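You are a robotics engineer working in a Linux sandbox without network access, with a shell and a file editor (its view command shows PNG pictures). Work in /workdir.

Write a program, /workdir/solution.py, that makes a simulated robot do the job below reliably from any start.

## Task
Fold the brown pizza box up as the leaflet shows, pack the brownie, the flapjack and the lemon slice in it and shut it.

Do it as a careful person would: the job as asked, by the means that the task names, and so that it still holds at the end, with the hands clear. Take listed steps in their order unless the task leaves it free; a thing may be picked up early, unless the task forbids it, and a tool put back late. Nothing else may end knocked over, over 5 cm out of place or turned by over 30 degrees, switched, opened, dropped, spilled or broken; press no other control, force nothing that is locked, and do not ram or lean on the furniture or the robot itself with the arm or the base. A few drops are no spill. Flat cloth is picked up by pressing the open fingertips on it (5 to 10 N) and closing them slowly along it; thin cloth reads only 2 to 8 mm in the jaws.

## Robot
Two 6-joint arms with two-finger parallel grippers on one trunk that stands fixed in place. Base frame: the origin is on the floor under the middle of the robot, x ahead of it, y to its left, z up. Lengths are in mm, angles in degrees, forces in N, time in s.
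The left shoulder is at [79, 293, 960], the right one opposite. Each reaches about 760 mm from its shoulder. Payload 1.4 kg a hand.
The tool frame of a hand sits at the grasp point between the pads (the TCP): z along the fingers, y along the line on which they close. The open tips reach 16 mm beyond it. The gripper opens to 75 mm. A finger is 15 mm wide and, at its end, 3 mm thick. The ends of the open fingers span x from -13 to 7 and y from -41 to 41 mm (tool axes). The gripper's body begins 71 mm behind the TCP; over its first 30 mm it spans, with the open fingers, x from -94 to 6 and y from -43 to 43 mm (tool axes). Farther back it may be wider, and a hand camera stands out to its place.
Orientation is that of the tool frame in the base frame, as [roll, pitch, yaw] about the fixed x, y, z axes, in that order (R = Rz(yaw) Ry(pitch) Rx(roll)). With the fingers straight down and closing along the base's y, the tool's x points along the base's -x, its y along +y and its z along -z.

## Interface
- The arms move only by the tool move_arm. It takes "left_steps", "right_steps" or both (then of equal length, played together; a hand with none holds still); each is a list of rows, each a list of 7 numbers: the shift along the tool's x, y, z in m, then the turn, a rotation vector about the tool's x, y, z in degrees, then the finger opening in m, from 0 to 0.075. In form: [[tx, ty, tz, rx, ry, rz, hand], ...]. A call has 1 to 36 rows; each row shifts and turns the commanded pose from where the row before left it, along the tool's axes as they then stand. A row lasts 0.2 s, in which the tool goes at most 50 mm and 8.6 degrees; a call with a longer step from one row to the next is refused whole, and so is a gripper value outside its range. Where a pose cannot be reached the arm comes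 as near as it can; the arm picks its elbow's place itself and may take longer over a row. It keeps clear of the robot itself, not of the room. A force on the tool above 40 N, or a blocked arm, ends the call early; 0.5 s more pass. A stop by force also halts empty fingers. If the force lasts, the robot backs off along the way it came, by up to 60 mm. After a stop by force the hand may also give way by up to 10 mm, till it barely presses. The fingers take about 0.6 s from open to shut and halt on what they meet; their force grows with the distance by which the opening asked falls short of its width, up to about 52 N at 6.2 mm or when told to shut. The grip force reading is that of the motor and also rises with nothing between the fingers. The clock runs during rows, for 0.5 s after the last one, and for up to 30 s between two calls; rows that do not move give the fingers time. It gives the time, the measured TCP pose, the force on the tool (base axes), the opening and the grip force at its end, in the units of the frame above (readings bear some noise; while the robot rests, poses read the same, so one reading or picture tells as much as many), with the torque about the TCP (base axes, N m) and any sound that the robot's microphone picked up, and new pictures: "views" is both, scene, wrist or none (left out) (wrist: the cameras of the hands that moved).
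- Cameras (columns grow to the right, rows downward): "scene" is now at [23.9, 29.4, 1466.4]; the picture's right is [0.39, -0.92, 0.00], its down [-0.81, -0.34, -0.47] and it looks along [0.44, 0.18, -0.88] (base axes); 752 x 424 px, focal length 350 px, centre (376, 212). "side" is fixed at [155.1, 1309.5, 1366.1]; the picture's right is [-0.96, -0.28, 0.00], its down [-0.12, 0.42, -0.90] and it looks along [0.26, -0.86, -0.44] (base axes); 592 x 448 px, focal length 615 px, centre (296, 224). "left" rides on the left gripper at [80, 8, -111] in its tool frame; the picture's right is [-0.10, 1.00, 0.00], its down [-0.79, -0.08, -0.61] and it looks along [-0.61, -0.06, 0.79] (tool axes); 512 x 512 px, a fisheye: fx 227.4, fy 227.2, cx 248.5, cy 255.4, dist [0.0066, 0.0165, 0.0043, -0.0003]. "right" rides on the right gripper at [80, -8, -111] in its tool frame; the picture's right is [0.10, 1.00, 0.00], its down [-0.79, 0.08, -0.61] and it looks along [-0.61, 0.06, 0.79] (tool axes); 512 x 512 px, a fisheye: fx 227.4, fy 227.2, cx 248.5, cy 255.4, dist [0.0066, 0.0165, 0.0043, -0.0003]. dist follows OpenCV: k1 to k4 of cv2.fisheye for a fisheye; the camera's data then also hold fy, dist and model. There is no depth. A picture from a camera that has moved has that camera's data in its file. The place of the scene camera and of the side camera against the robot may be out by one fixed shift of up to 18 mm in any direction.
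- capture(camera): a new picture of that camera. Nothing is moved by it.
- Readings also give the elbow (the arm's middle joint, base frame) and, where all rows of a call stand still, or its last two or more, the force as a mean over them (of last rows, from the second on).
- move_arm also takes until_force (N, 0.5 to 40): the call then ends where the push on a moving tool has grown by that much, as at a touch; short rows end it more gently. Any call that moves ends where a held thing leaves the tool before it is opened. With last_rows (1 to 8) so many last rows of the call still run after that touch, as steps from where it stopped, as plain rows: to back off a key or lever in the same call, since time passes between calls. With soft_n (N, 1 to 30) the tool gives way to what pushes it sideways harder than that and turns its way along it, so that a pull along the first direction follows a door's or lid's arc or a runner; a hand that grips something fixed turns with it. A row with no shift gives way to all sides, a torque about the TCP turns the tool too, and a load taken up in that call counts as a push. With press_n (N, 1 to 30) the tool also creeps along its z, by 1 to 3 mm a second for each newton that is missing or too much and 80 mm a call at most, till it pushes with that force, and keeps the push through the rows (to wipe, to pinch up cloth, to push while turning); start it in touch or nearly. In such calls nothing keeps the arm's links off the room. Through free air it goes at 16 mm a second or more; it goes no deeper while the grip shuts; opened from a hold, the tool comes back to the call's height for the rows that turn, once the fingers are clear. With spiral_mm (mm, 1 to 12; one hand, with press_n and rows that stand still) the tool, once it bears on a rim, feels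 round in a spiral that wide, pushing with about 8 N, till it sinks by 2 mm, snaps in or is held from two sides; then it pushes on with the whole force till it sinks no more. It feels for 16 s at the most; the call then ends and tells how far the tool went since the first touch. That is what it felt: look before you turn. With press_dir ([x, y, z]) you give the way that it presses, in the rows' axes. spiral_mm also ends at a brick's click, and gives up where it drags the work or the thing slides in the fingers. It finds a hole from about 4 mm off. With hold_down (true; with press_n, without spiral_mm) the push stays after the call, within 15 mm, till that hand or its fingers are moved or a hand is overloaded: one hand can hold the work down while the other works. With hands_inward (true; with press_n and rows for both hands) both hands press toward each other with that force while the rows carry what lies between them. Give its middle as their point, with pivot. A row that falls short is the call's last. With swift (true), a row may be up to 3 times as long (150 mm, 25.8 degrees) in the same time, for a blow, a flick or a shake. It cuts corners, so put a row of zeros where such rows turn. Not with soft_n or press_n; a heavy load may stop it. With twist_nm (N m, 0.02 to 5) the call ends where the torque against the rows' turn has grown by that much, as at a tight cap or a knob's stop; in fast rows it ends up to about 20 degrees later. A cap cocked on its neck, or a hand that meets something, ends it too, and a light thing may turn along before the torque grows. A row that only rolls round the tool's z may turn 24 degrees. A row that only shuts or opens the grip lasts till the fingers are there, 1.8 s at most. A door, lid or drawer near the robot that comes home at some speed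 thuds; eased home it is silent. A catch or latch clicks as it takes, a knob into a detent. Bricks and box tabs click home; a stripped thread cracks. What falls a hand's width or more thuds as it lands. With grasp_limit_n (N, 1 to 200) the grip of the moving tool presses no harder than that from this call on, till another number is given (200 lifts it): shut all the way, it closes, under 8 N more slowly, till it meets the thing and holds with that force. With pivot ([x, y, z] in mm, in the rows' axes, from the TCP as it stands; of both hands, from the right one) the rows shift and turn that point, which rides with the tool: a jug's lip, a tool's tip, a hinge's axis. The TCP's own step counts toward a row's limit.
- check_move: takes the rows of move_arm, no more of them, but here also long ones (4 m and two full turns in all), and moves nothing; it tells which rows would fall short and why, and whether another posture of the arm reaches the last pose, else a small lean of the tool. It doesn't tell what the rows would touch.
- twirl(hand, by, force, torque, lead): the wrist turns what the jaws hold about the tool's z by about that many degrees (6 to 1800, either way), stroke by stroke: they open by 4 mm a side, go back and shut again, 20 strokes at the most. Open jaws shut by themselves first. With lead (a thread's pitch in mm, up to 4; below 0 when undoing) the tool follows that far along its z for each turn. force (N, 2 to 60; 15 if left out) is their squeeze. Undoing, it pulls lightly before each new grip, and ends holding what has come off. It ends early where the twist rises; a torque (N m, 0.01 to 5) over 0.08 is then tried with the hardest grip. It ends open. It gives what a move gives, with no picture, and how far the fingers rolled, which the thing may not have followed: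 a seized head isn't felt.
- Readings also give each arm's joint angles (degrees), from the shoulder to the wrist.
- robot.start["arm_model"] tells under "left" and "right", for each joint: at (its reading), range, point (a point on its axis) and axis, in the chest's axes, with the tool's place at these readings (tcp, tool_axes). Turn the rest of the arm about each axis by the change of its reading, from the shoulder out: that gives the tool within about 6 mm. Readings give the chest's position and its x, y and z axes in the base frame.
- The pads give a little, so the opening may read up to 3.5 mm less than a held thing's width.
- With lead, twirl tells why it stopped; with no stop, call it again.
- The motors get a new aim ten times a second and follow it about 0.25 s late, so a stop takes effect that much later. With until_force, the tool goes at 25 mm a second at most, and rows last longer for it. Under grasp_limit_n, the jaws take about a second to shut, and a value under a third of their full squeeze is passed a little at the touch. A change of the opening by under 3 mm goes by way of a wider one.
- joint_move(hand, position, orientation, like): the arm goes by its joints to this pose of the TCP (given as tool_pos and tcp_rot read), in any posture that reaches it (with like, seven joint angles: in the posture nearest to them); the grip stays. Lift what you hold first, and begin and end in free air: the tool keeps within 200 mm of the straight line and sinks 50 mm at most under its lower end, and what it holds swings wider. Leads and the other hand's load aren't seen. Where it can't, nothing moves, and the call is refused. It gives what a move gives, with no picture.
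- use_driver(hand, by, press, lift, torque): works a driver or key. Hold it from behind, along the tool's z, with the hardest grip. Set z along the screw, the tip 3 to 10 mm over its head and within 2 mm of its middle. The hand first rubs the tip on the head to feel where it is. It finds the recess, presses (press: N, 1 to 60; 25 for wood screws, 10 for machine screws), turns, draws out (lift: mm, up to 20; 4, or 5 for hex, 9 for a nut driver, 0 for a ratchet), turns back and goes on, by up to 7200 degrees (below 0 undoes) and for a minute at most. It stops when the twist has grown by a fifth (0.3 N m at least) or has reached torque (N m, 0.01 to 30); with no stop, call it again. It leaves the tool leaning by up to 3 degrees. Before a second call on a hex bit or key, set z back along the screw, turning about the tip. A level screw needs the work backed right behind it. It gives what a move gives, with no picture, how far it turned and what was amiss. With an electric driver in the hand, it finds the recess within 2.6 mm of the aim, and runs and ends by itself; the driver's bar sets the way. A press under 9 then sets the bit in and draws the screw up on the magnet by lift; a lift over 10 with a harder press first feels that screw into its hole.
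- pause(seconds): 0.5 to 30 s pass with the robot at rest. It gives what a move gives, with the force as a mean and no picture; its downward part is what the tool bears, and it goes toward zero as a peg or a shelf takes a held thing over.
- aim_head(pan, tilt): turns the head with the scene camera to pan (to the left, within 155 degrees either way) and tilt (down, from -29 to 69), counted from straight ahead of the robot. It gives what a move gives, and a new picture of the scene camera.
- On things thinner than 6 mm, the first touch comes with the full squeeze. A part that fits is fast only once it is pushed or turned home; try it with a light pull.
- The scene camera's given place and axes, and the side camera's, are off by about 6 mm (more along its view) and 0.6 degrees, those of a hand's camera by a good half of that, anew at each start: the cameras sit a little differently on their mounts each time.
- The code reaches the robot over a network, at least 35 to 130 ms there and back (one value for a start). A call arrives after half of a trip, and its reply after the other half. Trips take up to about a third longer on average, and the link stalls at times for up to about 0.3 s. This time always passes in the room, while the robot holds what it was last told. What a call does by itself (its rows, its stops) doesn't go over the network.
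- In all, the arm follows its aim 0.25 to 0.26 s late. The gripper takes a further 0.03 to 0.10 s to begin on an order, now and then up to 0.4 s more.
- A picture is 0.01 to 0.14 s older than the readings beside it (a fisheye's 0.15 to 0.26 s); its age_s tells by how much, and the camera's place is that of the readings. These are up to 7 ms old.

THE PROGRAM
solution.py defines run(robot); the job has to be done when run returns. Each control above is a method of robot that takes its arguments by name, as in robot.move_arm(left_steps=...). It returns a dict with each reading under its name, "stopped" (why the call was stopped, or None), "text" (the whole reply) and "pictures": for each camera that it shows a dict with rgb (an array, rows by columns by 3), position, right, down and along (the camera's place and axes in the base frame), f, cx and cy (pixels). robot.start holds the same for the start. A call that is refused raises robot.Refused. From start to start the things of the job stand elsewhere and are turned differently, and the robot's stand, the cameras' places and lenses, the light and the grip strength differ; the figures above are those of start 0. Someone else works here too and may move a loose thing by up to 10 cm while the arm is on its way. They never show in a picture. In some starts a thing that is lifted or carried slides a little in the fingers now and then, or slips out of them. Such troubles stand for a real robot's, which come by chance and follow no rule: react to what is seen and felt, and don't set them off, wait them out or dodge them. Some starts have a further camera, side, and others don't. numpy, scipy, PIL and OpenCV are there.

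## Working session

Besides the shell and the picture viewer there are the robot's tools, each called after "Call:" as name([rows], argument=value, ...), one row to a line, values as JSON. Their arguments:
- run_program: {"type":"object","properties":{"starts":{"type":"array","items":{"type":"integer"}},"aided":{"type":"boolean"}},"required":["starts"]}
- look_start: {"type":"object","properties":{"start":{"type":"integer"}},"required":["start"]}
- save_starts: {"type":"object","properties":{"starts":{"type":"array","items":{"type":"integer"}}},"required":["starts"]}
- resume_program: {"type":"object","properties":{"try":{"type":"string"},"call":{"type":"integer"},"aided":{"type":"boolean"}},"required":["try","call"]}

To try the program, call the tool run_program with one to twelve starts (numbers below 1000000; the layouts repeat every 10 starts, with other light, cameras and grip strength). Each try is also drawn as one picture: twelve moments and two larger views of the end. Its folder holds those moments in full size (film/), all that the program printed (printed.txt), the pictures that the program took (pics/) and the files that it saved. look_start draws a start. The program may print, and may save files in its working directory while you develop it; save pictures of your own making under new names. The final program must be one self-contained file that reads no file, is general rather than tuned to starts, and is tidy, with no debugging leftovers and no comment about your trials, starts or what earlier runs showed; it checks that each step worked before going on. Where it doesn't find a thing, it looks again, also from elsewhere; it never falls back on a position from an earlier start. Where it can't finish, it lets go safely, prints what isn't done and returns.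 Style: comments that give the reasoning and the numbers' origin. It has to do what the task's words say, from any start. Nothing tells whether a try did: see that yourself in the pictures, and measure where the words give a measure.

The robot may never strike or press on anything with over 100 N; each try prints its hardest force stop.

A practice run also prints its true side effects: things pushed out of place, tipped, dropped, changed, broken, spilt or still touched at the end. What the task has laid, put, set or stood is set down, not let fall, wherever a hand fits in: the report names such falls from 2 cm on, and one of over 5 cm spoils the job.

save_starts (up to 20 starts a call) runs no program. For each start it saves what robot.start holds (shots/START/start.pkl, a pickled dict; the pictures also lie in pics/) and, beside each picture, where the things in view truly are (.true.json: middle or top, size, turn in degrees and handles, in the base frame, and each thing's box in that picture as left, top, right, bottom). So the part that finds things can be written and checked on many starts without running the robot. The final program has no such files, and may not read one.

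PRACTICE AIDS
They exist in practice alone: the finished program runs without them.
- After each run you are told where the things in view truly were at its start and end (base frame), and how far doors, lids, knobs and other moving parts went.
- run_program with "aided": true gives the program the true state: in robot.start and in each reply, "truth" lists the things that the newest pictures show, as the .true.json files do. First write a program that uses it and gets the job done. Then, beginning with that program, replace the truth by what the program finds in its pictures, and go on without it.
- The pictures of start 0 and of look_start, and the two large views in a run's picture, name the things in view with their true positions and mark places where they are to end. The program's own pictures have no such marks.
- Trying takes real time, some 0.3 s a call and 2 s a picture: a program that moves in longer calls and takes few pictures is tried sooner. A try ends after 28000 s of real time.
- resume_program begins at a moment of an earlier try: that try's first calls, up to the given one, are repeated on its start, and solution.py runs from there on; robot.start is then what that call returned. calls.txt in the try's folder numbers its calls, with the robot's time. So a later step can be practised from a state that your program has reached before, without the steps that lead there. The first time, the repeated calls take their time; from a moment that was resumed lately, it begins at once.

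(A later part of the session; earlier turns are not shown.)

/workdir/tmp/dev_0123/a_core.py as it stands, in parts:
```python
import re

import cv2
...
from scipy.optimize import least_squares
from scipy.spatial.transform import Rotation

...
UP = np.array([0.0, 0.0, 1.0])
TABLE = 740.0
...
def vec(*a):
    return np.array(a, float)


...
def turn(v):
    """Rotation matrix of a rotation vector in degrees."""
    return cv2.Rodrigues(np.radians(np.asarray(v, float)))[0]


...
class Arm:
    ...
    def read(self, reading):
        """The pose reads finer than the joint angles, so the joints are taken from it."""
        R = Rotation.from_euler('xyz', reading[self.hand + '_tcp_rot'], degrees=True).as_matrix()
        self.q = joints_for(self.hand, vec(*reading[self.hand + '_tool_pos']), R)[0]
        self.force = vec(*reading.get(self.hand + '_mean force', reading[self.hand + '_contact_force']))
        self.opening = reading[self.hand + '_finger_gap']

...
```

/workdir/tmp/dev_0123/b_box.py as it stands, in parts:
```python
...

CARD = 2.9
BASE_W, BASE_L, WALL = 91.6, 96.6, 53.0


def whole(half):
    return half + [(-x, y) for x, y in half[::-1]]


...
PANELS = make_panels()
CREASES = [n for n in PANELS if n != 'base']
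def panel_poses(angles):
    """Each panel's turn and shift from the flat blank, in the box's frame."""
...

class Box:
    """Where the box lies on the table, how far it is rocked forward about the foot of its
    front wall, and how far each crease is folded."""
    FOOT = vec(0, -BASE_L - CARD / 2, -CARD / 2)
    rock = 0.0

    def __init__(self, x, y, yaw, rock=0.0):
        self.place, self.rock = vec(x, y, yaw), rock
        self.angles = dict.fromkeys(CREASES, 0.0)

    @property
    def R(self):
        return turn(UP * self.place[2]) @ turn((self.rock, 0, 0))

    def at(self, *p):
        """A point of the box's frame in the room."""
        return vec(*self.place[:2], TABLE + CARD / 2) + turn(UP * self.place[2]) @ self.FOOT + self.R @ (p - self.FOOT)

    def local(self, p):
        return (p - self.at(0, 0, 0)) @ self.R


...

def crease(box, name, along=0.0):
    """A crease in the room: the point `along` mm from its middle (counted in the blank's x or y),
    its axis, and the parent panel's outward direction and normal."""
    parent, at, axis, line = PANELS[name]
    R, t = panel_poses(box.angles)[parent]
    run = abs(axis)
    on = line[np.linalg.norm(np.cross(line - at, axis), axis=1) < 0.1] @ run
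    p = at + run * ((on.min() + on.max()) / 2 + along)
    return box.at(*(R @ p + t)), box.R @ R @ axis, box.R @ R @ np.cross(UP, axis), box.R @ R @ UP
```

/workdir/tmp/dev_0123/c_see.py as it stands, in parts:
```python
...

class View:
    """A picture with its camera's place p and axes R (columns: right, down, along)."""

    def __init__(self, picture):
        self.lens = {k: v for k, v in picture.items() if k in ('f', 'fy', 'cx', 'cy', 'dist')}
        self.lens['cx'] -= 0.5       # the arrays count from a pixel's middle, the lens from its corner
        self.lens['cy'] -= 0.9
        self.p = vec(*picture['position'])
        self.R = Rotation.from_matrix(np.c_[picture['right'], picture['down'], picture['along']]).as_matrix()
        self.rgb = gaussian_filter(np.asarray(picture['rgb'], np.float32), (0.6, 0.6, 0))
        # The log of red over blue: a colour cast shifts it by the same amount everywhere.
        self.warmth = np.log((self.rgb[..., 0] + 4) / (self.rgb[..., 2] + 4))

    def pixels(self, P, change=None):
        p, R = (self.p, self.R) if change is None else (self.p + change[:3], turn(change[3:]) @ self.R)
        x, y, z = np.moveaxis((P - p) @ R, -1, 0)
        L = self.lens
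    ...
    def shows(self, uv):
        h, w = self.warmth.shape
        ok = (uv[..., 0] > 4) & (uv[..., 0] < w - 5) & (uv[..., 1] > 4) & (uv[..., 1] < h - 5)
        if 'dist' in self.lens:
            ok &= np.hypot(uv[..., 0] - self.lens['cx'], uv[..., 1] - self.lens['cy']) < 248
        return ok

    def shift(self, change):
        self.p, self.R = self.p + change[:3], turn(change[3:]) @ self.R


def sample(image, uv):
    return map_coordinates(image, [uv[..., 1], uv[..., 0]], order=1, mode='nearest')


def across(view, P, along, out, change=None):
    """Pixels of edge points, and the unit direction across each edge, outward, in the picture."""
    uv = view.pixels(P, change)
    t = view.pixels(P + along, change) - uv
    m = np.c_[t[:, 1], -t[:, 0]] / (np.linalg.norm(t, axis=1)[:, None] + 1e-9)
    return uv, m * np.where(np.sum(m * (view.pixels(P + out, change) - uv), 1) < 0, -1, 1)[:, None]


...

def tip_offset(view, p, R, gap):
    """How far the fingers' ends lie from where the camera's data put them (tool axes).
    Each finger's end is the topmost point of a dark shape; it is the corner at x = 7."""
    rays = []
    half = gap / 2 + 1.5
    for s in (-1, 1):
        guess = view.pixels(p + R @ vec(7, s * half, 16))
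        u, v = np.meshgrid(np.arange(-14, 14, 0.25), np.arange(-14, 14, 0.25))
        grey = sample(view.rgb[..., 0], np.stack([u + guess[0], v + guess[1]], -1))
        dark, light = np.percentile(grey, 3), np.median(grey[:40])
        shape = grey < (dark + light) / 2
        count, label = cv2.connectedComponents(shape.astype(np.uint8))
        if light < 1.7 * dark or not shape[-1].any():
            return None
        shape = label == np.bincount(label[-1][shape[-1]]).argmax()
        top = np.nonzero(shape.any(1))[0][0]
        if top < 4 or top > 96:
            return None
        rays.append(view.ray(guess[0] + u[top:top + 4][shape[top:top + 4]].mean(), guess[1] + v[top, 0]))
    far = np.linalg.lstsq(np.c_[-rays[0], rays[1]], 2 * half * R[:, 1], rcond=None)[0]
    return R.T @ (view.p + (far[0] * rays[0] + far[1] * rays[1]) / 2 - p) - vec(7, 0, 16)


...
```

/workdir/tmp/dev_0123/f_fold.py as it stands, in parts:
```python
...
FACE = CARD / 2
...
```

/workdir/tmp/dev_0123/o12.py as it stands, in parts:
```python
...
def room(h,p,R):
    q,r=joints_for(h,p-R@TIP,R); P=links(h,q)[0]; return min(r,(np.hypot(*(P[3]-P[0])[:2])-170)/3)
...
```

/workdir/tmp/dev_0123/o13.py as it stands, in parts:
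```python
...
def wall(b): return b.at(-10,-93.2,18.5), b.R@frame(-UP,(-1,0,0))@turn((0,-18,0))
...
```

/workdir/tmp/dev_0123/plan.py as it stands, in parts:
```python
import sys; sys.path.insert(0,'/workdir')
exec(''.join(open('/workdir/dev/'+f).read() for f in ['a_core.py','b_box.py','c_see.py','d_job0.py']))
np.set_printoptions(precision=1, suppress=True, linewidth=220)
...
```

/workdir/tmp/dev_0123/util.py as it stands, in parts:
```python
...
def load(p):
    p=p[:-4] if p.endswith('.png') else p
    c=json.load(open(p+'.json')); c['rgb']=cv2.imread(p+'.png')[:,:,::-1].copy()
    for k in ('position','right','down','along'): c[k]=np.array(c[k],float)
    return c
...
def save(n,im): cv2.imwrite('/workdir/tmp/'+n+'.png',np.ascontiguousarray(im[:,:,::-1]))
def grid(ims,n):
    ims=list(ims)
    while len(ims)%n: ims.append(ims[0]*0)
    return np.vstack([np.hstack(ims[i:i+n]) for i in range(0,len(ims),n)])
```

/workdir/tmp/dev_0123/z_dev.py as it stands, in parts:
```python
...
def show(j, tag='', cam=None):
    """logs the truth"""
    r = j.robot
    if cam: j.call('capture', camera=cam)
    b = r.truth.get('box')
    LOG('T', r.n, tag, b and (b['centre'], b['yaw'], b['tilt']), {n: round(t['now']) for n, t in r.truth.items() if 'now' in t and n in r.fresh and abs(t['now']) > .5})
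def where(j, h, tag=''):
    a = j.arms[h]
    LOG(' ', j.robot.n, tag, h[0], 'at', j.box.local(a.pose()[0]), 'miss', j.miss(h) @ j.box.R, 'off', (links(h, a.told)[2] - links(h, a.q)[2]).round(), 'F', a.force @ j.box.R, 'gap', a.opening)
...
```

View /workdir/tmp/a.png

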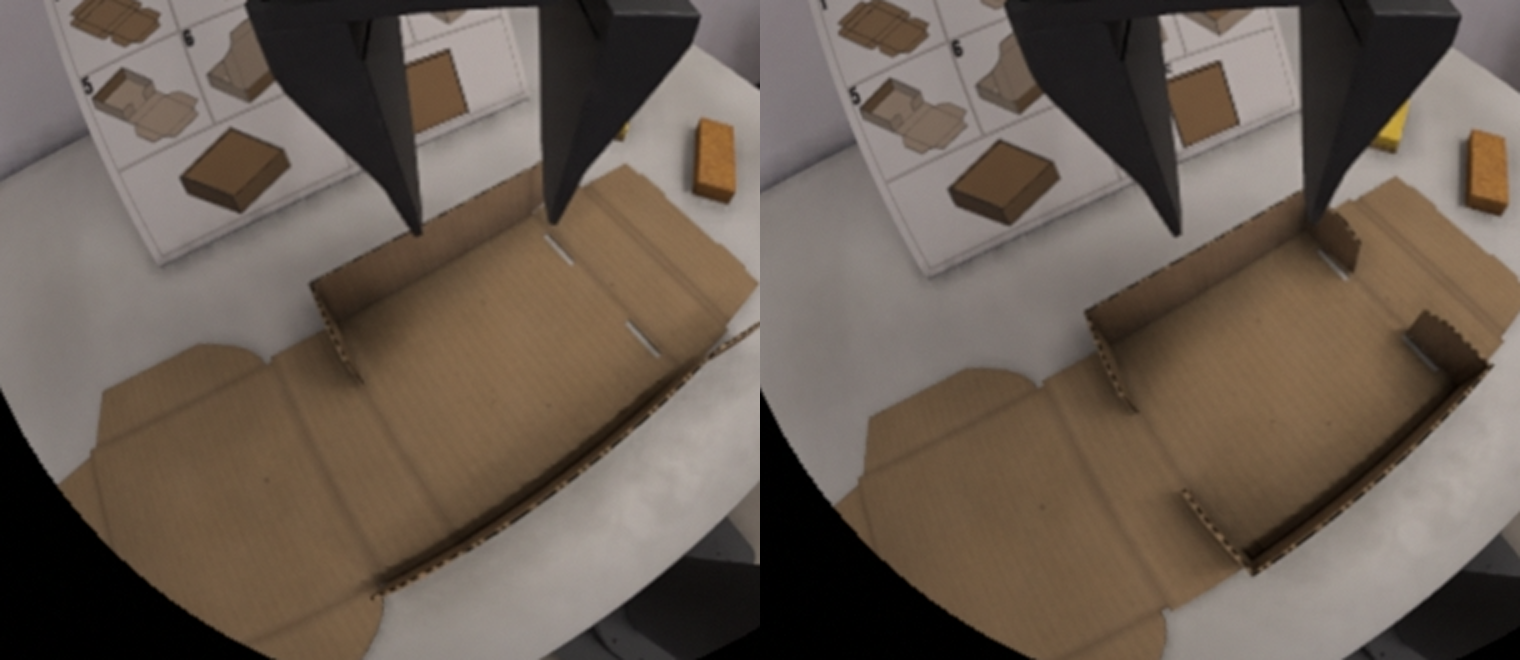

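```bash
cd /workdir/dev; python3 - <<'EOF'
s=open('b_box.py').read()
a=s.index('class Box:'); b=s.index('def crease(')
s=s[:a]+'''class Faces:
    """A thing's flat faces, and points along their outlines with the outward direction at each."""

    def __init__(self, lines, thickness, step):
        self.lines, self.half, self.hulls = lines, thickness / 2, []
        face, at, out = [], [], []
        for k, line in enumerate(lines):
            self.hulls.append(ConvexHull(line[:, :2]).equations)
            for a, b in zip(line, np.roll(line, -1, 0)):
                length = np.linalg.norm(b - a)
                for t in np.linspace(3.5, length - 3.5, max(2, int(length / step))) if length > 12 else ():
                    face.append(k)
                    at.append(a + (b - a) * t / length)
                    out.append(np.cross(b - a, UP) / length)
        self.face, self.at, self.out = np.array(face), np.array(at), np.array(out)


class Thing:
    """Something on the table: its place (x, y, yaw) and the angles of its creases, if any."""

    def __init__(self, x, y, yaw):
        self.place, self.angles = vec(x, y, yaw), {}

    def moved(self, place=None, **angles):
        """The same thing at another place, or with some creases at other angles."""
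        other = copy.copy(self)
        other.place, other.angles = vec(*(self.place if place is None else place)), {**self.angles, **angles}
        return other

    def corners(self):
        return [line @ R.T + t for line, R, t in zip(self.faces.lines, *self.poses())]


class Box(Thing):
    """The box. It may be rocked forward about the foot of its front wall."""
    faces = Faces([line for _, _, _, line in PANELS.values()], CARD, 5.0)
    foot = vec(0, -BASE_L - FACE, -FACE)
    rock = 0.0

    def __init__(self, x, y, yaw):
        super().__init__(x, y, yaw)
        self.angles = dict.fromkeys(CREASES, 0.0)

    @property
    def R(self):
        return turn(UP * self.place[2]) @ turn((self.rock, 0, 0))

    def at(self, *p):
        """A point of the box's frame in the room."""
        return vec(*self.place[:2], TABLE + FACE) + turn(UP * self.place[2]) @ self.foot + self.R @ (p - self.foot)

    def local(self, p):
        return (p - self.at(0, 0, 0)) @ self.R

    def poses(self):
        R, t = map(np.array, zip(*panel_poses(self.angles).values()))
        return self.R @ R, t @ self.R.T + self.at(0, 0, 0)

    def point(self, name, x, y, z=0.0):
        """A point of the flat blank in the room, and its panel's axes."""
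        R, t = panel_poses(self.angles)[name]
        return self.at(*(R @ vec(x, y, z) + t)), self.R @ R


CAKE = vec(100, 40, 21)


class Cake(Thing):
    """A slice: a block whose length lies along its yaw."""
    faces = Faces([np.c_[whole([(a / 2, -b / 2), (a / 2, b / 2)]), np.zeros(4)]
                   for a, b in CAKE[[[0, 1], [0, 2], [0, 2], [2, 1], [2, 1]]]], 0.0, 4.0)
    sides = np.array([turn(v) for v in ((0, 0, 0), (90, 0, 0), (-90, 0, 0), (0, 90, 0), (0, -90, 0))])
    floor = TABLE

    def poses(self):
        R = turn(UP * self.place[2])
        return R @ self.sides, (self.sides[:, :, 2] * CAKE / 2) @ R.T + vec(*self.place[:2], self.floor + CAKE[2] / 2)


'''+s[b:]
s=s.replace("CARD = 2.9\n","CARD = 2.9\nFACE = CARD / 2\n")
open('b_box.py','w').write(s)
s=open('a_core.py').read()
s=s.replace("import re\n","import copy\nimport re\n").replace("from scipy.spatial.transform","from scipy.spatial import ConvexHull\nfrom scipy.spatial.transform")
open('a_core.py','w').write(s)

s=open('c_see.py').read()
a=s.index('def across('); b=s.index('def tip_offset(')
s=s[:a]+'''def rims(thing, sides, pick):
    """Outline points in the room, each on the given side of its face's thickness."""
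    R, t = thing.poses()
    face = thing.faces.face[pick]
    return np.einsum('nij,nj->ni', R[face], thing.faces.at[pick] + sides[:, None] * UP) + t[face]


class Outline:
    """Where a camera should see a thing's faces end in front of something else."""

    def __init__(self, thing, view, only=None):
        faces = thing.faces
        R, t = thing.poses()
        pick = np.nonzero(np.isin(faces.face, range(len(R)) if only is None else only))[0]
        P, N = rims(thing, np.zeros(len(pick)), pick), R[faces.face[pick], :, 2]
        O = np.einsum('nij,nj->ni', R[faces.face[pick]], faces.out[pick])
        w = np.cross(P - view.p, np.cross(N, O))
        w *= (np.where(np.sum(w * O, 1) < 0, -1, 1) / (np.linalg.norm(w, axis=1) + 1e-9))[:, None]
        sides = faces.half * np.sign(np.sum(w * N, 1))
        P = P + sides[:, None] * N
        # A ray just outside the outline has to pass every face, or meet it well behind.
        rays = P + 1.5 * w - view.p
        behind = np.full(len(P), np.inf)
        for Rk, tk, hull in zip(R, t, faces.hulls):
            eye, d = (view.p - tk) @ Rk, rays @ Rk
            far = -eye[2] / np.where(abs(d[:, 2]) < 1e-9, 1e-9, d[:, 2])
            inside = ((eye[:2] + far[:, None] * d[:, :2]) @ hull[:, :2].T + hull[:, 2] < 0.5).all(1)
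            behind = np.where(inside & (far > 0), np.minimum(behind, (far - 1) * np.linalg.norm(rays, axis=1)), behind)
        uv = view.pixels(P)
        keep = (behind > 12) & view.shows(uv)
        self.view, self.pick, self.sides, self.uv = view, pick[keep], sides[keep], uv[keep]
        self.clear = np.isinf(behind[keep])
        along = view.pixels(P[keep] + np.cross(N, O)[keep]) - self.uv
        self.m = np.c_[along[:, 1], -along[:, 0]] / (np.linalg.norm(along, axis=1)[:, None] + 1e-9)
        self.m *= np.where(np.sum(self.m * (view.pixels((P + w)[keep]) - self.uv), 1) < 0, -1, 1)[:, None]

    def steps(self, reach):
        """The best step across the outline within so many pixels: its place, its height, and whether
        the thing shows there at all. Card and cakes are darker in blue than the table, and a cut
        edge is darker than the card behind it."""
        view, s = self.view, np.arange(-reach - 3.5, reach + 3.51, 0.5)
        X = self.uv[:, None] + s[None, :, None] * self.m[:, None]
        along = self.m[:, None, ::-1] * (1.5, -1.5)
        blue = sum(sample(view.blue, X + k * along) for k in (-1, 0, 1)) / 3
        warm = sample(view.warmth, X)
        inner, outer = warm[:, :-12], warm[:, 12:]
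        score = (blue[:, 8:-4] - blue[:, 4:-8]) * (inner > WARM) * np.where(self.clear[:, None], inner - outer > 0.15, outer > WARM)
        k, rows = (np.minimum(score, 0.25 + 0.3 * score) * (1 - 0.3 * (s[6:-6] / (reach + 1)) ** 2)).argmax(1), np.arange(len(X))
        k = k.clip(1, score.shape[1] - 2)
        a, b, c = score[rows, k - 1], score[rows, k], score[rows, k + 1]
        d = s[6:-6][k] + np.clip(0.25 * (a - c) / np.minimum(a - 2 * b + c, -1e-6), -0.5, 0.5)
        hidden = sample(view.robot, self.uv) > 0.3
        return self.uv + d[:, None] * self.m, np.where(hidden, 0, b), ~hidden


def agreement(thing, views, only=None, reach=1.0):
    """Of the outline's points that show, how many have an edge under them, and how many there are."""
    found = [Outline(thing, view, only).steps(reach) for view in views]
    return sum(np.clip(height / 0.16, 0, 1).sum() for _, height, _ in found), sum(shown.sum() for _, _, shown in found)


def refine(thing, views, spread, reaches=(6, 3, 1.5)):
    """Fits a thing's place and some of its angles to the edges in the pictures. `spread` tells by how
    much each of them may be off: 'place' (x, y, yaw), or a crease."""
    names = [n for n in spread if n != 'place']
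    start = np.r_[thing.place, [thing.angles[n] for n in names]]
    size = np.r_[spread['place'], [spread[n] for n in names]]

    def posed(x):
        return thing.moved(x[:3], **dict(zip(names, x[3:])))
    x = start
    for reach in reaches:
        marks = []
        for view in views:
            line = Outline(posed(x), view)
            found, height, _ = line.steps(reach)
            ok = height > 0.1
            marks.append((view, line.sides[ok], line.pick[ok], found[ok], line.m[ok] * np.where(line.clear[ok], 1, 0.5)[:, None]))

        def misfit(x):
            now = posed(x)
            return np.concatenate([np.sum((view.pixels(rims(now, sides, pick)) - found) * m, 1)
                                   for view, sides, pick, found, m in marks] + [(x - start) / size])
        x = least_squares(misfit, x, loss='cauchy', f_scale=max(0.5, reach / 4), x_scale=size, max_nfev=25).x
    return posed(x)


def scan(thing, views, name, angles, only):
    """Tries a crease at each of the angles; keeps that at which the named faces' edges are best seen."""
    def merit(angle):
        hits, count = agreement(thing.moved(**{name: angle}), views, only, 1.5)
        return hits - 0.45 * count
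    return thing.moved(**{name: max(angles, key=merit)})


CELL = 3.0      # mm a pixel in pictures of the table from straight above


def from_above(view, low, high):
    """Points of a patch of the table, where they lie in the picture, and whether they show."""
    x, y = np.meshgrid(np.arange(low[0], high[0], CELL), np.arange(low[1], high[1], CELL))
    P = np.stack([x, y, np.full_like(x, TABLE)], -1)
    uv = view.pixels(P)
    return P, uv, view.shows(uv) & ((P - view.p) @ view.R[:, 2] > 0)


def shadow(thing, view, low, shape, grow=0.0):
    """The part of a patch of the table that a thing hides from a camera."""
    mask = np.zeros(shape, np.uint8)
    for P in thing.corners():
        d = P - view.p
        d[:, 2] = np.minimum(d[:, 2], -30)
        flat = view.p[:2] + d[:, :2] * ((TABLE - view.p[2]) / d[:, 2:])
        cv2.fillPoly(mask, [np.round((flat - low) / CELL * 16).astype(np.int32)], 1, shift=4)
    return cv2.distanceTransform(1 - mask, cv2.DIST_L2, 3) * CELL <= grow


def search(thing, view, within, turns, size, others=()):
    """Slides the thing's shape over the table's brown patches, at each of the turns. Returns the best
    place and the share of the shape's rim, 12 mm to either side of its outline, that is as it should be."""
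    low = thing.place[:2] - size
    P, uv, shown = from_above(view, low - within, low + 2 * size + within)
    brown = np.where(sample(view.warmth, uv) > WARM, 1.0, -1.0) * (shown & (sample(view.robot, uv) < 0.5))
    for other in others:
        brown[shadow(other, view, low - within, brown.shape, 6)] = 0
    best = (-np.inf, None)
    for spin in turns:
        mask = shadow(thing.moved(thing.place + (0, 0, spin)), view, low, (int(2 * size / CELL),) * 2).astype(np.uint8)
        inside, outside = (cv2.distanceTransform(m, cv2.DIST_L2, 3) * CELL for m in (mask, 1 - mask))
        weight = np.where(mask, np.where(inside < 13, 1, 0.2), -1.0 * (outside < 13))
        score = cv2.matchTemplate(brown.astype(np.float32), (weight / abs(weight).sum()).astype(np.float32), cv2.TM_CCORR)
        row, column = np.unravel_index(score.argmax(), score.shape)
        if score.max() > best[0]:
            best = score.max(), thing.moved(thing.place + (*(vec(column, row) * CELL - within), spin))
    return best[1], best[0]


def fit_camera(view, box, first=22):
    """Moves a camera until the flat blank's outline falls on its picture. Returns the fit's
    information matrix, or None where the outline is not there."""
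    prior = vec(20, 20, 20, 6, 6, 6) / 0.3
    start, x = (view.p, view.R), np.zeros(6)

    def place(x):
        view.p, view.R = start[0] + x[:3], turn(x[3:]) @ start[1]
    for reach in [r for r in (30, 22, 14, 8, 5, 3) if r <= first]:
        line = Outline(box, view)
        found, height, _ = line.steps(reach)
        ok = height > 0.15
        P = rims(box, line.sides[ok], line.pick[ok])

        def misfit(x):
            place(x)
            return np.r_[np.sum((view.pixels(P) - found[ok]) * line.m[ok], 1), x / prior]
        fit = least_squares(misfit, x, loss='cauchy', f_scale=max(0.5, reach / 6))
        x = fit.x
        place(x)
    if np.sum(abs(fit.fun[:-6]) < 0.7) < max(70, 0.65 * ok.sum()):
        place(np.zeros(6))
        return None
    return fit.jac.T @ fit.jac


'''+s[b:]
s=s.replace('''        self.warmth = np.log((self.rgb[..., 0] + 4) / (self.rgb[..., 2] + 4))

    def pixels(self, P, change=None):
        p, R = (self.p, self.R) if change is None else (self.p + change[:3], turn(change[3:]) @ self.R)
        x, y, z = np.moveaxis((P - p) @ R, -1, 0)''','''        # Most bright things in view (table, wall, leaflet) are grey, which tells the cast.
        self.blue = np.log(self.rgb[..., 2] + 4)
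        self.warmth = np.log(self.rgb[..., 0] + 4) - self.blue
        bright = self.blue > np.percentile(self.blue, 80)
        self.warmth -= np.median(self.warmth[bright])
        self.white = np.median(self.blue[bright])
        dark = (self.blue < self.white - 0.8) & (self.warmth < 0.15)      # the hands, and what is in their way
        self.robot = cv2.dilate(cv2.morphologyEx(dark.astype(np.float32), cv2.MORPH_OPEN, np.ones((3, 3))), np.ones((5, 5)))

    def pixels(self, P):
        x, y, z = np.moveaxis((P - self.p) @ self.R, -1, 0)''')
s=s.replace('''
    def shift(self, change):
        self.p, self.R = self.p + change[:3], turn(change[3:]) @ self.R
''','')
s=s.replace("class View:","WARM = 0.25      # card and cakes have a warmth of 0.5 or more, grey things of about 0\n\n\nclass View:")
open('c_see.py','w').write(s)
EOF
ls /workdir/runs/054*/pics | grep -c true; ls /workdir/shots/3/pics
cat > v0.py <<'EOF'
exec(''.join(open('/workdir/dev/'+f).read() for f in ['a_core.py','b_box.py','c_see.py','d_job0.py']))
import json,glob,pickle,time,sys
from util import load,save,grid
np.set_printoptions(precision=1, suppress=True, linewidth=220)
def draw(view,things,k=1,crop=None):
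    im=(255*(view.rgb/np.percentile(view.rgb,99)).clip(0,1)**.8).astype(np.uint8); im[view.robot>.5]//=2; im[view.robot>.5,2]+=60
    im=cv2.resize(im,None,fx=k,fy=k,interpolation=cv2.INTER_CUBIC)
    for t in things:
        L=Outline(t,view); f,h,s=L.steps(1.5)
        for uv,hh,ss in zip(L.uv,h,s): cv2.circle(im,tuple(((uv+.5)*k-.5).round().astype(int).tolist()),1,(0,255,0) if hh>.1 else (255,0,0) if ss else (0,0,255),-1)
    if 'dist' in view.lens: im=im[::-1,::-1]
    return np.ascontiguousarray(im if crop is None else im[crop[1]*k:crop[3]*k,crop[0]*k:crop[2]*k])
EOF
cat > v1.py <<'EOF'
exec(open('v0.py').read())
ims=[]
for s in range(20):
    v=View(load(f'/workdir/shots/{s}/pics/000_scene')); T={t['name']:t for t in json.load(open(f'/workdir/shots/{s}/pics/000_scene.true.json'))}
    t0=time.time(); b,sc=search(Box(480,150,0),v,vec(200,300),np.arange(-180,180,5),420)
    b2=refine(b,[v],{'place':(20,20,10)},(4,2,1.5)); h,n=agreement(b2,[v]); t=T.get('brown pizza box')
    cakes=[]; o=[]
    for i in range(4):
        c,cs=search(Cake(520,-150,0),v,vec(280,300),np.arange(0,180,10),80,[b2]+cakes); c=refine(c,[v],{'place':(20,20,10)},(4,2,1.5)); cakes.append(c)
        d=min((np.hypot(*(c.place[:2]-T[n]['centre'][:2])),(c.place[2]-T[n]['yaw']+90)%180-90) for n in T if 'box' not in n); o.append('%.2f %.0f %.0f'%(cs,*d))
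    print(s,'%.2f'%sc,b2.place-(*t['centre'][:2],t['yaw']) if t else b2.place,round(h),n,'|',' | '.join(o),'%.1fs'%(time.time()-t0))
    if s<6: ims.append(draw(v,[b2]+cakes))
save('a',grid(ims,2))
EOF
python3 v1.py
```

```text
0
000_left.json
000_left.png
000_left.true.json
000_right.json
000_right.png
000_right.true.json
000_scene.json
000_scene.png
000_scene.true.json
000_side.json
000_side.png
000_side.true.jsonTraceback (most recent call last):
  File "/workdir/dev/v1.py", line 4, in <module>
    v=View(load(f'/workdir/shots/{s}/pics/000_scene')); T={t['name']:t for t in json.load(open(f'/workdir/shots/{s}/pics/000_scene.true.json'))}
                                                           ~^^^^^^^^
TypeError: string indices must be integers, not 'str'
```

```bash
cd /workdir; ls; wc -l dev/*.py; cat mk; cat dev/a_core.py
```

```text
__pycache__
dev
lg
mk
pics
runs
shots
solution.py
start0
tmp
   300 dev/a_core.py
   142 dev/b_box.py
    19 dev/base0.py
   262 dev/c_see.py
    76 dev/d_job0.py
    31 dev/e.py
     3 dev/e2.py
    18 dev/e3.py
   235 dev/f_fold.py
   182 dev/g_lid.py
    27 dev/geo.py
    63 dev/h_cake.py
    54 dev/kin.py
    15 dev/kin0.py
    22 dev/o1.py
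    37 dev/o10.py
    29 dev/o11.py
    32 dev/o12.py
    30 dev/o13.py
    15 dev/o14.py
    66 dev/o2.py
    32 dev/o3.py
    14 dev/o4.py
    19 dev/o5.py
    16 dev/o6.py
    17 dev/o7.py
    37 dev/o8.py
    23 dev/o9.py
    67 dev/plan.py
    14 dev/t1.py
    25 dev/t2.py
    28 dev/t3.py
    12 dev/t4.py
     6 dev/t5.py
     3 dev/t6.py
    34 dev/util.py
    12 dev/v0.py
    13 dev/v1.py
    79 dev/z_dev.py
  2109 total
#!/usr/bin/env python3
# mk [-r RUN MARK] files... : joins dev files into solution.py
import sys,pickle,base64,py_compile,glob
a=sys.argv[1:]; res=None
if a[0]=='-r':
    f=glob.glob(f'/workdir/runs/{a[1]}*/mark_{a[2]}.pkl')[0]; b=open(f,'rb').read(); res=base64.b64encode(b).decode(); print('resume',f.split('/')[3],'call',pickle.loads(b)[0]); a=a[3:]
s=''.join(open('/workdir/dev/'+f).read() for f in ['a_core.py','b_box.py','c_see.py','d_job0.py']+a[:-1]+['z_dev.py']+a[-1:])
s+='\nRESUME = %r\n'%res
open('/workdir/solution.py','w').write(s); py_compile.compile('/workdir/solution.py',doraise=True)
import copy
import re

import cv2
import numpy as np
from scipy.ndimage import gaussian_filter, map_coordinates
from scipy.optimize import least_squares
from scipy.spatial import ConvexHull
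from scipy.spatial.transform import Rotation

HANDS = ('left', 'right')
SIDE = {'left': 1.0, 'right': -1.0}
UP = np.array([0.0, 0.0, 1.0])
TABLE = 740.0


class Failed(Exception):
    """A step did not work and cannot be put right."""


# ---------------------------------------------------------------- geometry

def vec(*a):
    return np.array(a, float)


def unit(v):
    v = np.asarray(v, float)
    return v / np.linalg.norm(v)


def turn(v):
    """Rotation matrix of a rotation vector in degrees."""
    return cv2.Rodrigues(np.radians(np.asarray(v, float)))[0]


def turn_of(R):
    return np.degrees(Rotation.from_matrix(R).as_rotvec())


def cosd(a):
    return np.cos(np.radians(a))


def sind(a):
    return np.sin(np.radians(a))


def frame(z, x):
    """Tool axes with the fingers along z and the camera as near to x as can be."""
    z = unit(z)
    x = unit(np.asarray(x, float) - z * np.dot(x, z))
    return np.c_[x, np.cross(z, x), z]


# The arm's links, from arm_model with all joints turned back to zero.
RANGE = np.array([[-148, 173], [-88, 118], [2, 175], [-88, 88], [2, 178], [-118, 118]], float)
UPPER, FORE, KINK = 264.0, np.hypot(60, 245), np.degrees(np.arctan2(60, 245))


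def links(hand, q):
    """Points on the six joint axes, the axes, and the TCP's pose, for a faultless arm."""
    s = SIDE[hand]
    steps = [(60, 300 * s, 960), (20, 0, 0), (0, 0, 264), (-60, 0, 245), (0, 0, 74), (0, 0, 0)]
    axes = [(0, 0, -s), (0, 1, 0), (0, 1, 0), (0, 1, 0), (-s, 0, 0), (0, 1, 0)]
    p, R, P, A = np.zeros(3), np.eye(3), [], []
    for step, axis, angle in zip(steps, axes, q):
        p = p + R @ step
        P.append(p)
        A.append(R @ axis)
        R = R @ turn(np.multiply(axis, angle))
    return (np.array(P), np.array(A), p + R @ (44, -166.3 * s, 0),
            R @ np.array([[1, 0, 0], [0, 0, -s], [0, s, 0]]))


def joints_for(hand, p, R):
    """Elbow-up joint angles for a TCP pose, and the room left to the nearest limit in degrees.
    The last 12 mm of the reach are not used: with a straight elbow, friction reads as 40 N."""
    s, x, z = SIDE[hand], R[:, 0], R[:, 2]
    w = p - 166.3 * z - 44 * x - (60, 300 * s, 960)
    swing = np.arctan2(w[1], w[0])
    out = vec(np.cos(swing), np.sin(swing), 0)
    pitch = np.arctan2(z @ out, z[2]) % (2 * np.pi)
    r, h = w @ out - 20 - 74 * np.sin(pitch), w[2] - 74 * np.cos(pitch)
    bend = np.arccos(np.clip((r * r + h * h - UPPER ** 2 - FORE ** 2) / (2 * UPPER * FORE), -1, 1))
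    lean = np.arctan2(r, h) - np.arctan2(FORE * np.sin(bend), UPPER + FORE * np.cos(bend))
    x0 = np.cos(pitch) * out - np.sin(pitch) * UP
    q = np.degrees([-s * swing, lean, bend, pitch - lean - bend,
                    np.arccos(np.clip(s * (z[0] * out[1] - z[1] * out[0]), -1, 1)),
                    -s * np.arctan2(np.cross(x0, x) @ z, x0 @ x)]) + vec(0, 0, KINK, -KINK, 0, 0)
    return q, min((q - RANGE[:, 0]).min(), (RANGE[:, 1] - q).min(), (UPPER + FORE - np.hypot(r, h) - 12) / 1.5)


# ---------------------------------------------------------------- the arms

TIP = vec(0, 0, 16)                                   # middle of the fingers' ends, from the TCP
PLAY = vec(0.17, 0.0, 0.0, 0.13, 0.22, 0.26)          # half the gears' backlash, degrees
STIFF = np.radians(vec(80, 80, 80, 10, 10, 10))       # joint stiffness, N m a degree
BASE_MIDDLE = vec(400, 0, 800)


class Arm:
    """One arm: how it differs from a faultless one, its friction, and what it was last told.

    All poses outside this class are true poses of the fingers' ends ("the tip")."""

    def __init__(self, hand, reading):
        self.hand = hand
        self.fault = np.zeros(18)      # joint zeros (6), shift and turn of the base (6) and of the camera (6)
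        self.fingers = np.zeros(3)     # where the camera sees the tip, against where it should be
        self.drag = np.array([[0.4, 1.2, 1.1, 0.8, 0.7, 0.6]] * 2)   # lag by friction, going down and going up
        self.way = np.zeros(6)         # the way that each joint last went
        self.gap = 75.0
        self.read(reading)
        self.told = self.q.copy()
        self.aim = self.pose()
        self.aim_q = self.q.copy()
        self.push = np.zeros(6)

    def read(self, reading):
        """The pose reads finer than the joint angles, so the joints are taken from it."""
        R = Rotation.from_euler('xyz', reading[self.hand + '_tcp_rot'], degrees=True).as_matrix()
        self.q = joints_for(self.hand, vec(*reading[self.hand + '_tool_pos']), R)[0]
        self.force = vec(*reading.get(self.hand + '_mean force', reading[self.hand + '_contact_force']))
        self.opening = reading[self.hand + '_finger_gap']

    def mount(self, q, way, fault):
        """True pose of the tool frame that the camera's data refer to."""
        _, _, p, R = links(self.hand, q + fault[:6] - PLAY * way)
        B = turn(fault[9:12])
        p, R = B @ (p - BASE_MIDDLE) + BASE_MIDDLE + fault[6:9], B @ R
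        return p + R @ fault[12:15], R @ turn(fault[15:18])

    def pose(self, q=None):
        p, R = self.mount(self.q if q is None else q, self.way, self.fault)
        return p + R @ (TIP + self.fingers), R

    def solve(self, p, R):
        """Joint readings (backlash aside) that bring the tip to a pose, and the room left."""
        f = self.fault
        Rf = R @ turn(f[15:18]).T
        pf = p - R @ (TIP + self.fingers) - Rf @ f[12:15]
        B = turn(f[9:12])
        q, room = joints_for(self.hand, B.T @ (pf - f[6:9] - BASE_MIDDLE) + BASE_MIDDLE, B.T @ Rf)
        q = q - f[:6]
        return q, min(room, (q - RANGE[:, 0]).min(), (RANGE[:, 1] - q).min())

    def order(self, p, R, push):
        """The joint order that brings the tip to a pose: past it by each joint's friction,
        and by the give of the soft joints under the force that the tip is to exert."""
        q, room = self.solve(p, R)
        if room < 0:
            raise Failed('the %s hand cannot reach %s' % (self.hand, np.round(p)))
        step = q - self.aim_q
        self.way = np.clip(self.way + step / 0.12, -1, 1)
        self.aim, self.aim_q, self.push = (p, R), q, push
        P, A, tcp, axes = links(self.hand, q)
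        give = (np.cross(A, (tcp + axes @ TIP - P) / 1000) @ push[:3] + A @ push[3:]) / STIFF
        q = q + self.way * (PLAY + np.where(self.way > 0, self.drag[1], self.drag[0]))
        # An arm counts as blocked once it stays about 110 mm behind its order.
        for share in np.arange(1, 0, -0.03):
            if np.linalg.norm(links(self.hand, q + share * give)[2] - tcp) < 100:
                break
        return q + share * give

    def force_for(self, shift):
        """The change of push that would move the tip so far, were it free."""
        P, A, tcp, axes = links(self.hand, self.q)
        J = np.cross(A, tcp + axes @ TIP - P)
        return np.linalg.solve(J.T @ (J * np.radians(1 / STIFF)[:, None]) / 1000, shift)

    def rows_to(self, q, gap):
        """Rows from the last order to a new one; one row, unless that would be too long."""
        _, _, p0, R0 = links(self.hand, self.told)
        _, _, p1, R1 = links(self.hand, q)
        spin = turn_of(R0.T @ R1)
        self.told, self.gap = q, gap
        return R0.T @ (p1 - p0), spin, gap


def cut_rows(shift, spin, gap, n):
    return [[*(turn(spin * i / n).T @ shift / n / 1000), *(spin / n), gap / 1000] for i in range(n)]


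class Way:
    """A pose on a hand's way. speed is in mm a row; push is the force that the hand is to exert
    (at the tip, or at the point `at`), and twist a torque on top of it.
    The tip goes there in a straight line or, if `free`, by turning each joint evenly."""

    def __init__(self, p, R, gap=None, speed=35.0, push=(0, 0, 0), at=None, twist=(0, 0, 0), free=False):
        self.p, self.R, self.gap, self.speed, self.free = vec(*p), R, gap, speed, free
        self.push = np.r_[push, vec(*twist) + (0 if at is None else np.cross(at - self.p, push) / 1000)]


class Body:
    """Moves the hands along ways given in true coordinates."""

    def __init__(self, robot):
        self.robot = robot
        self.last = robot.start
        self.arms = {h: Arm(h, robot.start) for h in HANDS}
        self.heard = ''

    def call(self, name, **args):
        reply = getattr(self.robot, name)(**args)
        if 'left_tool_pos' in reply:
            self.last = reply
            for arm in self.arms.values():
                arm.read(reply)
        self.heard += ' '.join(line for line in reply['text'].split('\n') if 'sound' in line or 'hear' in line)
        return reply

    def orders(self, hand, ways):
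        arm, out = self.arms[hand], []
        gap = arm.gap
        for w in ways:
            (p0, R0), push0, gap0 = arm.aim, arm.push, gap
            gap = gap if w.gap is None else w.gap
            spin = turn_of(R0.T @ w.R)
            n = int(np.ceil(max(np.linalg.norm(w.p - p0) / w.speed, np.linalg.norm(spin) / min(7.0, 2.5 + w.speed / 4),
                                np.linalg.norm((w.push - push0) * (1, 1, 1, 5, 5, 5)) / 3.0, abs(gap - gap0) / 25.0, 1)))
            q0, q1 = arm.aim_q, arm.solve(w.p, w.R)[0]
            for t in np.arange(1, n + 1) / n:
                p, R = p0 + (w.p - p0) * t, R0 @ turn(spin * t)
                if w.free and t < 1:
                    p, R = arm.pose(q0 + (q1 - q0) * t + PLAY * arm.way)
                out.append((arm.order(p, R, push0 + (w.push - push0) * t), gap0 + (gap - gap0) * t))
        return out

    def play(self, orders, rest=1, carrying=False, **options):
        """Sends joint orders as rows, both hands in step."""
        count, done = max(len(o) for o in orders.values()) + rest, 0
        while done < count:
            rows, owner = {h: [] for h in orders}, []
            while done < count and len(owner) < 30:
                legs = {h: self.arms[h].rows_to(*o[min(done, len(o) - 1)]) for h, o in orders.items()}
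                n = max(int(max(np.linalg.norm(s) / 49.0, np.linalg.norm(r) / 8.4)) + 1 for s, r, _ in legs.values())
                for h in orders:
                    rows[h] += cut_rows(*legs[h], n)
                owner += [done] * n
                done += 1
            reply = self.call('move_arm', **{h + '_steps': r for h, r in rows.items()}, **options)
            why = reply['stopped'] or ''.join(line for line in reply['text'].split('\n') if 'out of reach' in line)
            if not why:
                continue
            if reply['stopped']:      # a stop lets both arms go slack
                orders = {h: orders.get(h, [(arm.told, arm.gap)]) for h, arm in self.arms.items()}
            for h in orders:
                self.arms[h].told = self.arms[h].q.copy()
            if 'held thing' in why and not carrying:
                # Card that touches both fingers counts as held; its coming free is no mishap.
                row = re.search(r'row (\d+)', why)
                done = min(owner[min(int(row[1]), len(owner)) - 1] if row else done, count - 1)
                continue
            for h in orders:
                arm = self.arms[h]
                arm.aim, arm.aim_q, arm.push = arm.pose(), arm.q.copy(), np.zeros(6)
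            raise Failed('a move was cut short: ' + why)

    def move(self, rest=1, left=None, right=None, **options):
        ways = {h: w if isinstance(w, list) else [w] for h, w in zip(HANDS, (left, right)) if w}
        self.play({h: self.orders(h, w) for h, w in ways.items()}, rest, **options)

    def miss(self, hand):
        arm = self.arms[hand]
        return arm.pose()[0] - arm.aim[0]

    def settle(self, *hands, within=1.0):
        """In free air: nudges each joint that has stuck short of its aim, or slid past it."""
        for _ in range(3):
            orders = {}
            for h in hands:
                arm = self.arms[h]
                if np.linalg.norm(self.miss(h)) < within:
                    continue
                left = arm.aim_q + PLAY * arm.way - arm.q
                q = arm.told.copy()
                for j in np.nonzero(abs(left) > 0.06)[0]:
                    s = np.sign(left[j])
                    if (arm.told[j] - arm.q[j]) * s > 0.6 * arm.drag[int(s > 0), j]:
                        q[j] += left[j]
                    else:
                        q[j] = arm.aim_q[j] + s * (PLAY[j] + 0.9 * arm.drag[int(s > 0), j])
                    arm.way[j] = s
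                orders[h] = [(q, arm.gap)]
            if not orders:
                return
            before = {h: self.arms[h].q.copy() for h in orders}
            self.play(orders, rest=0)
            for h in orders:
                self.learn_drag(h, before[h], 0.08)

    def learn_drag(self, hand, before, least):
        """A joint that has just crept toward its order lags it by exactly its friction."""
        arm = self.arms[hand]
        for j in range(6):
            s = np.sign(arm.q[j] - before[j])
            lag = (arm.told[j] - arm.q[j]) * s
            if abs(arm.q[j] - before[j]) > least and s == arm.way[j] and 0 < lag < 2.5:
                arm.drag[int(s > 0), j] += 0.35 * (lag - arm.drag[int(s > 0), j])
```

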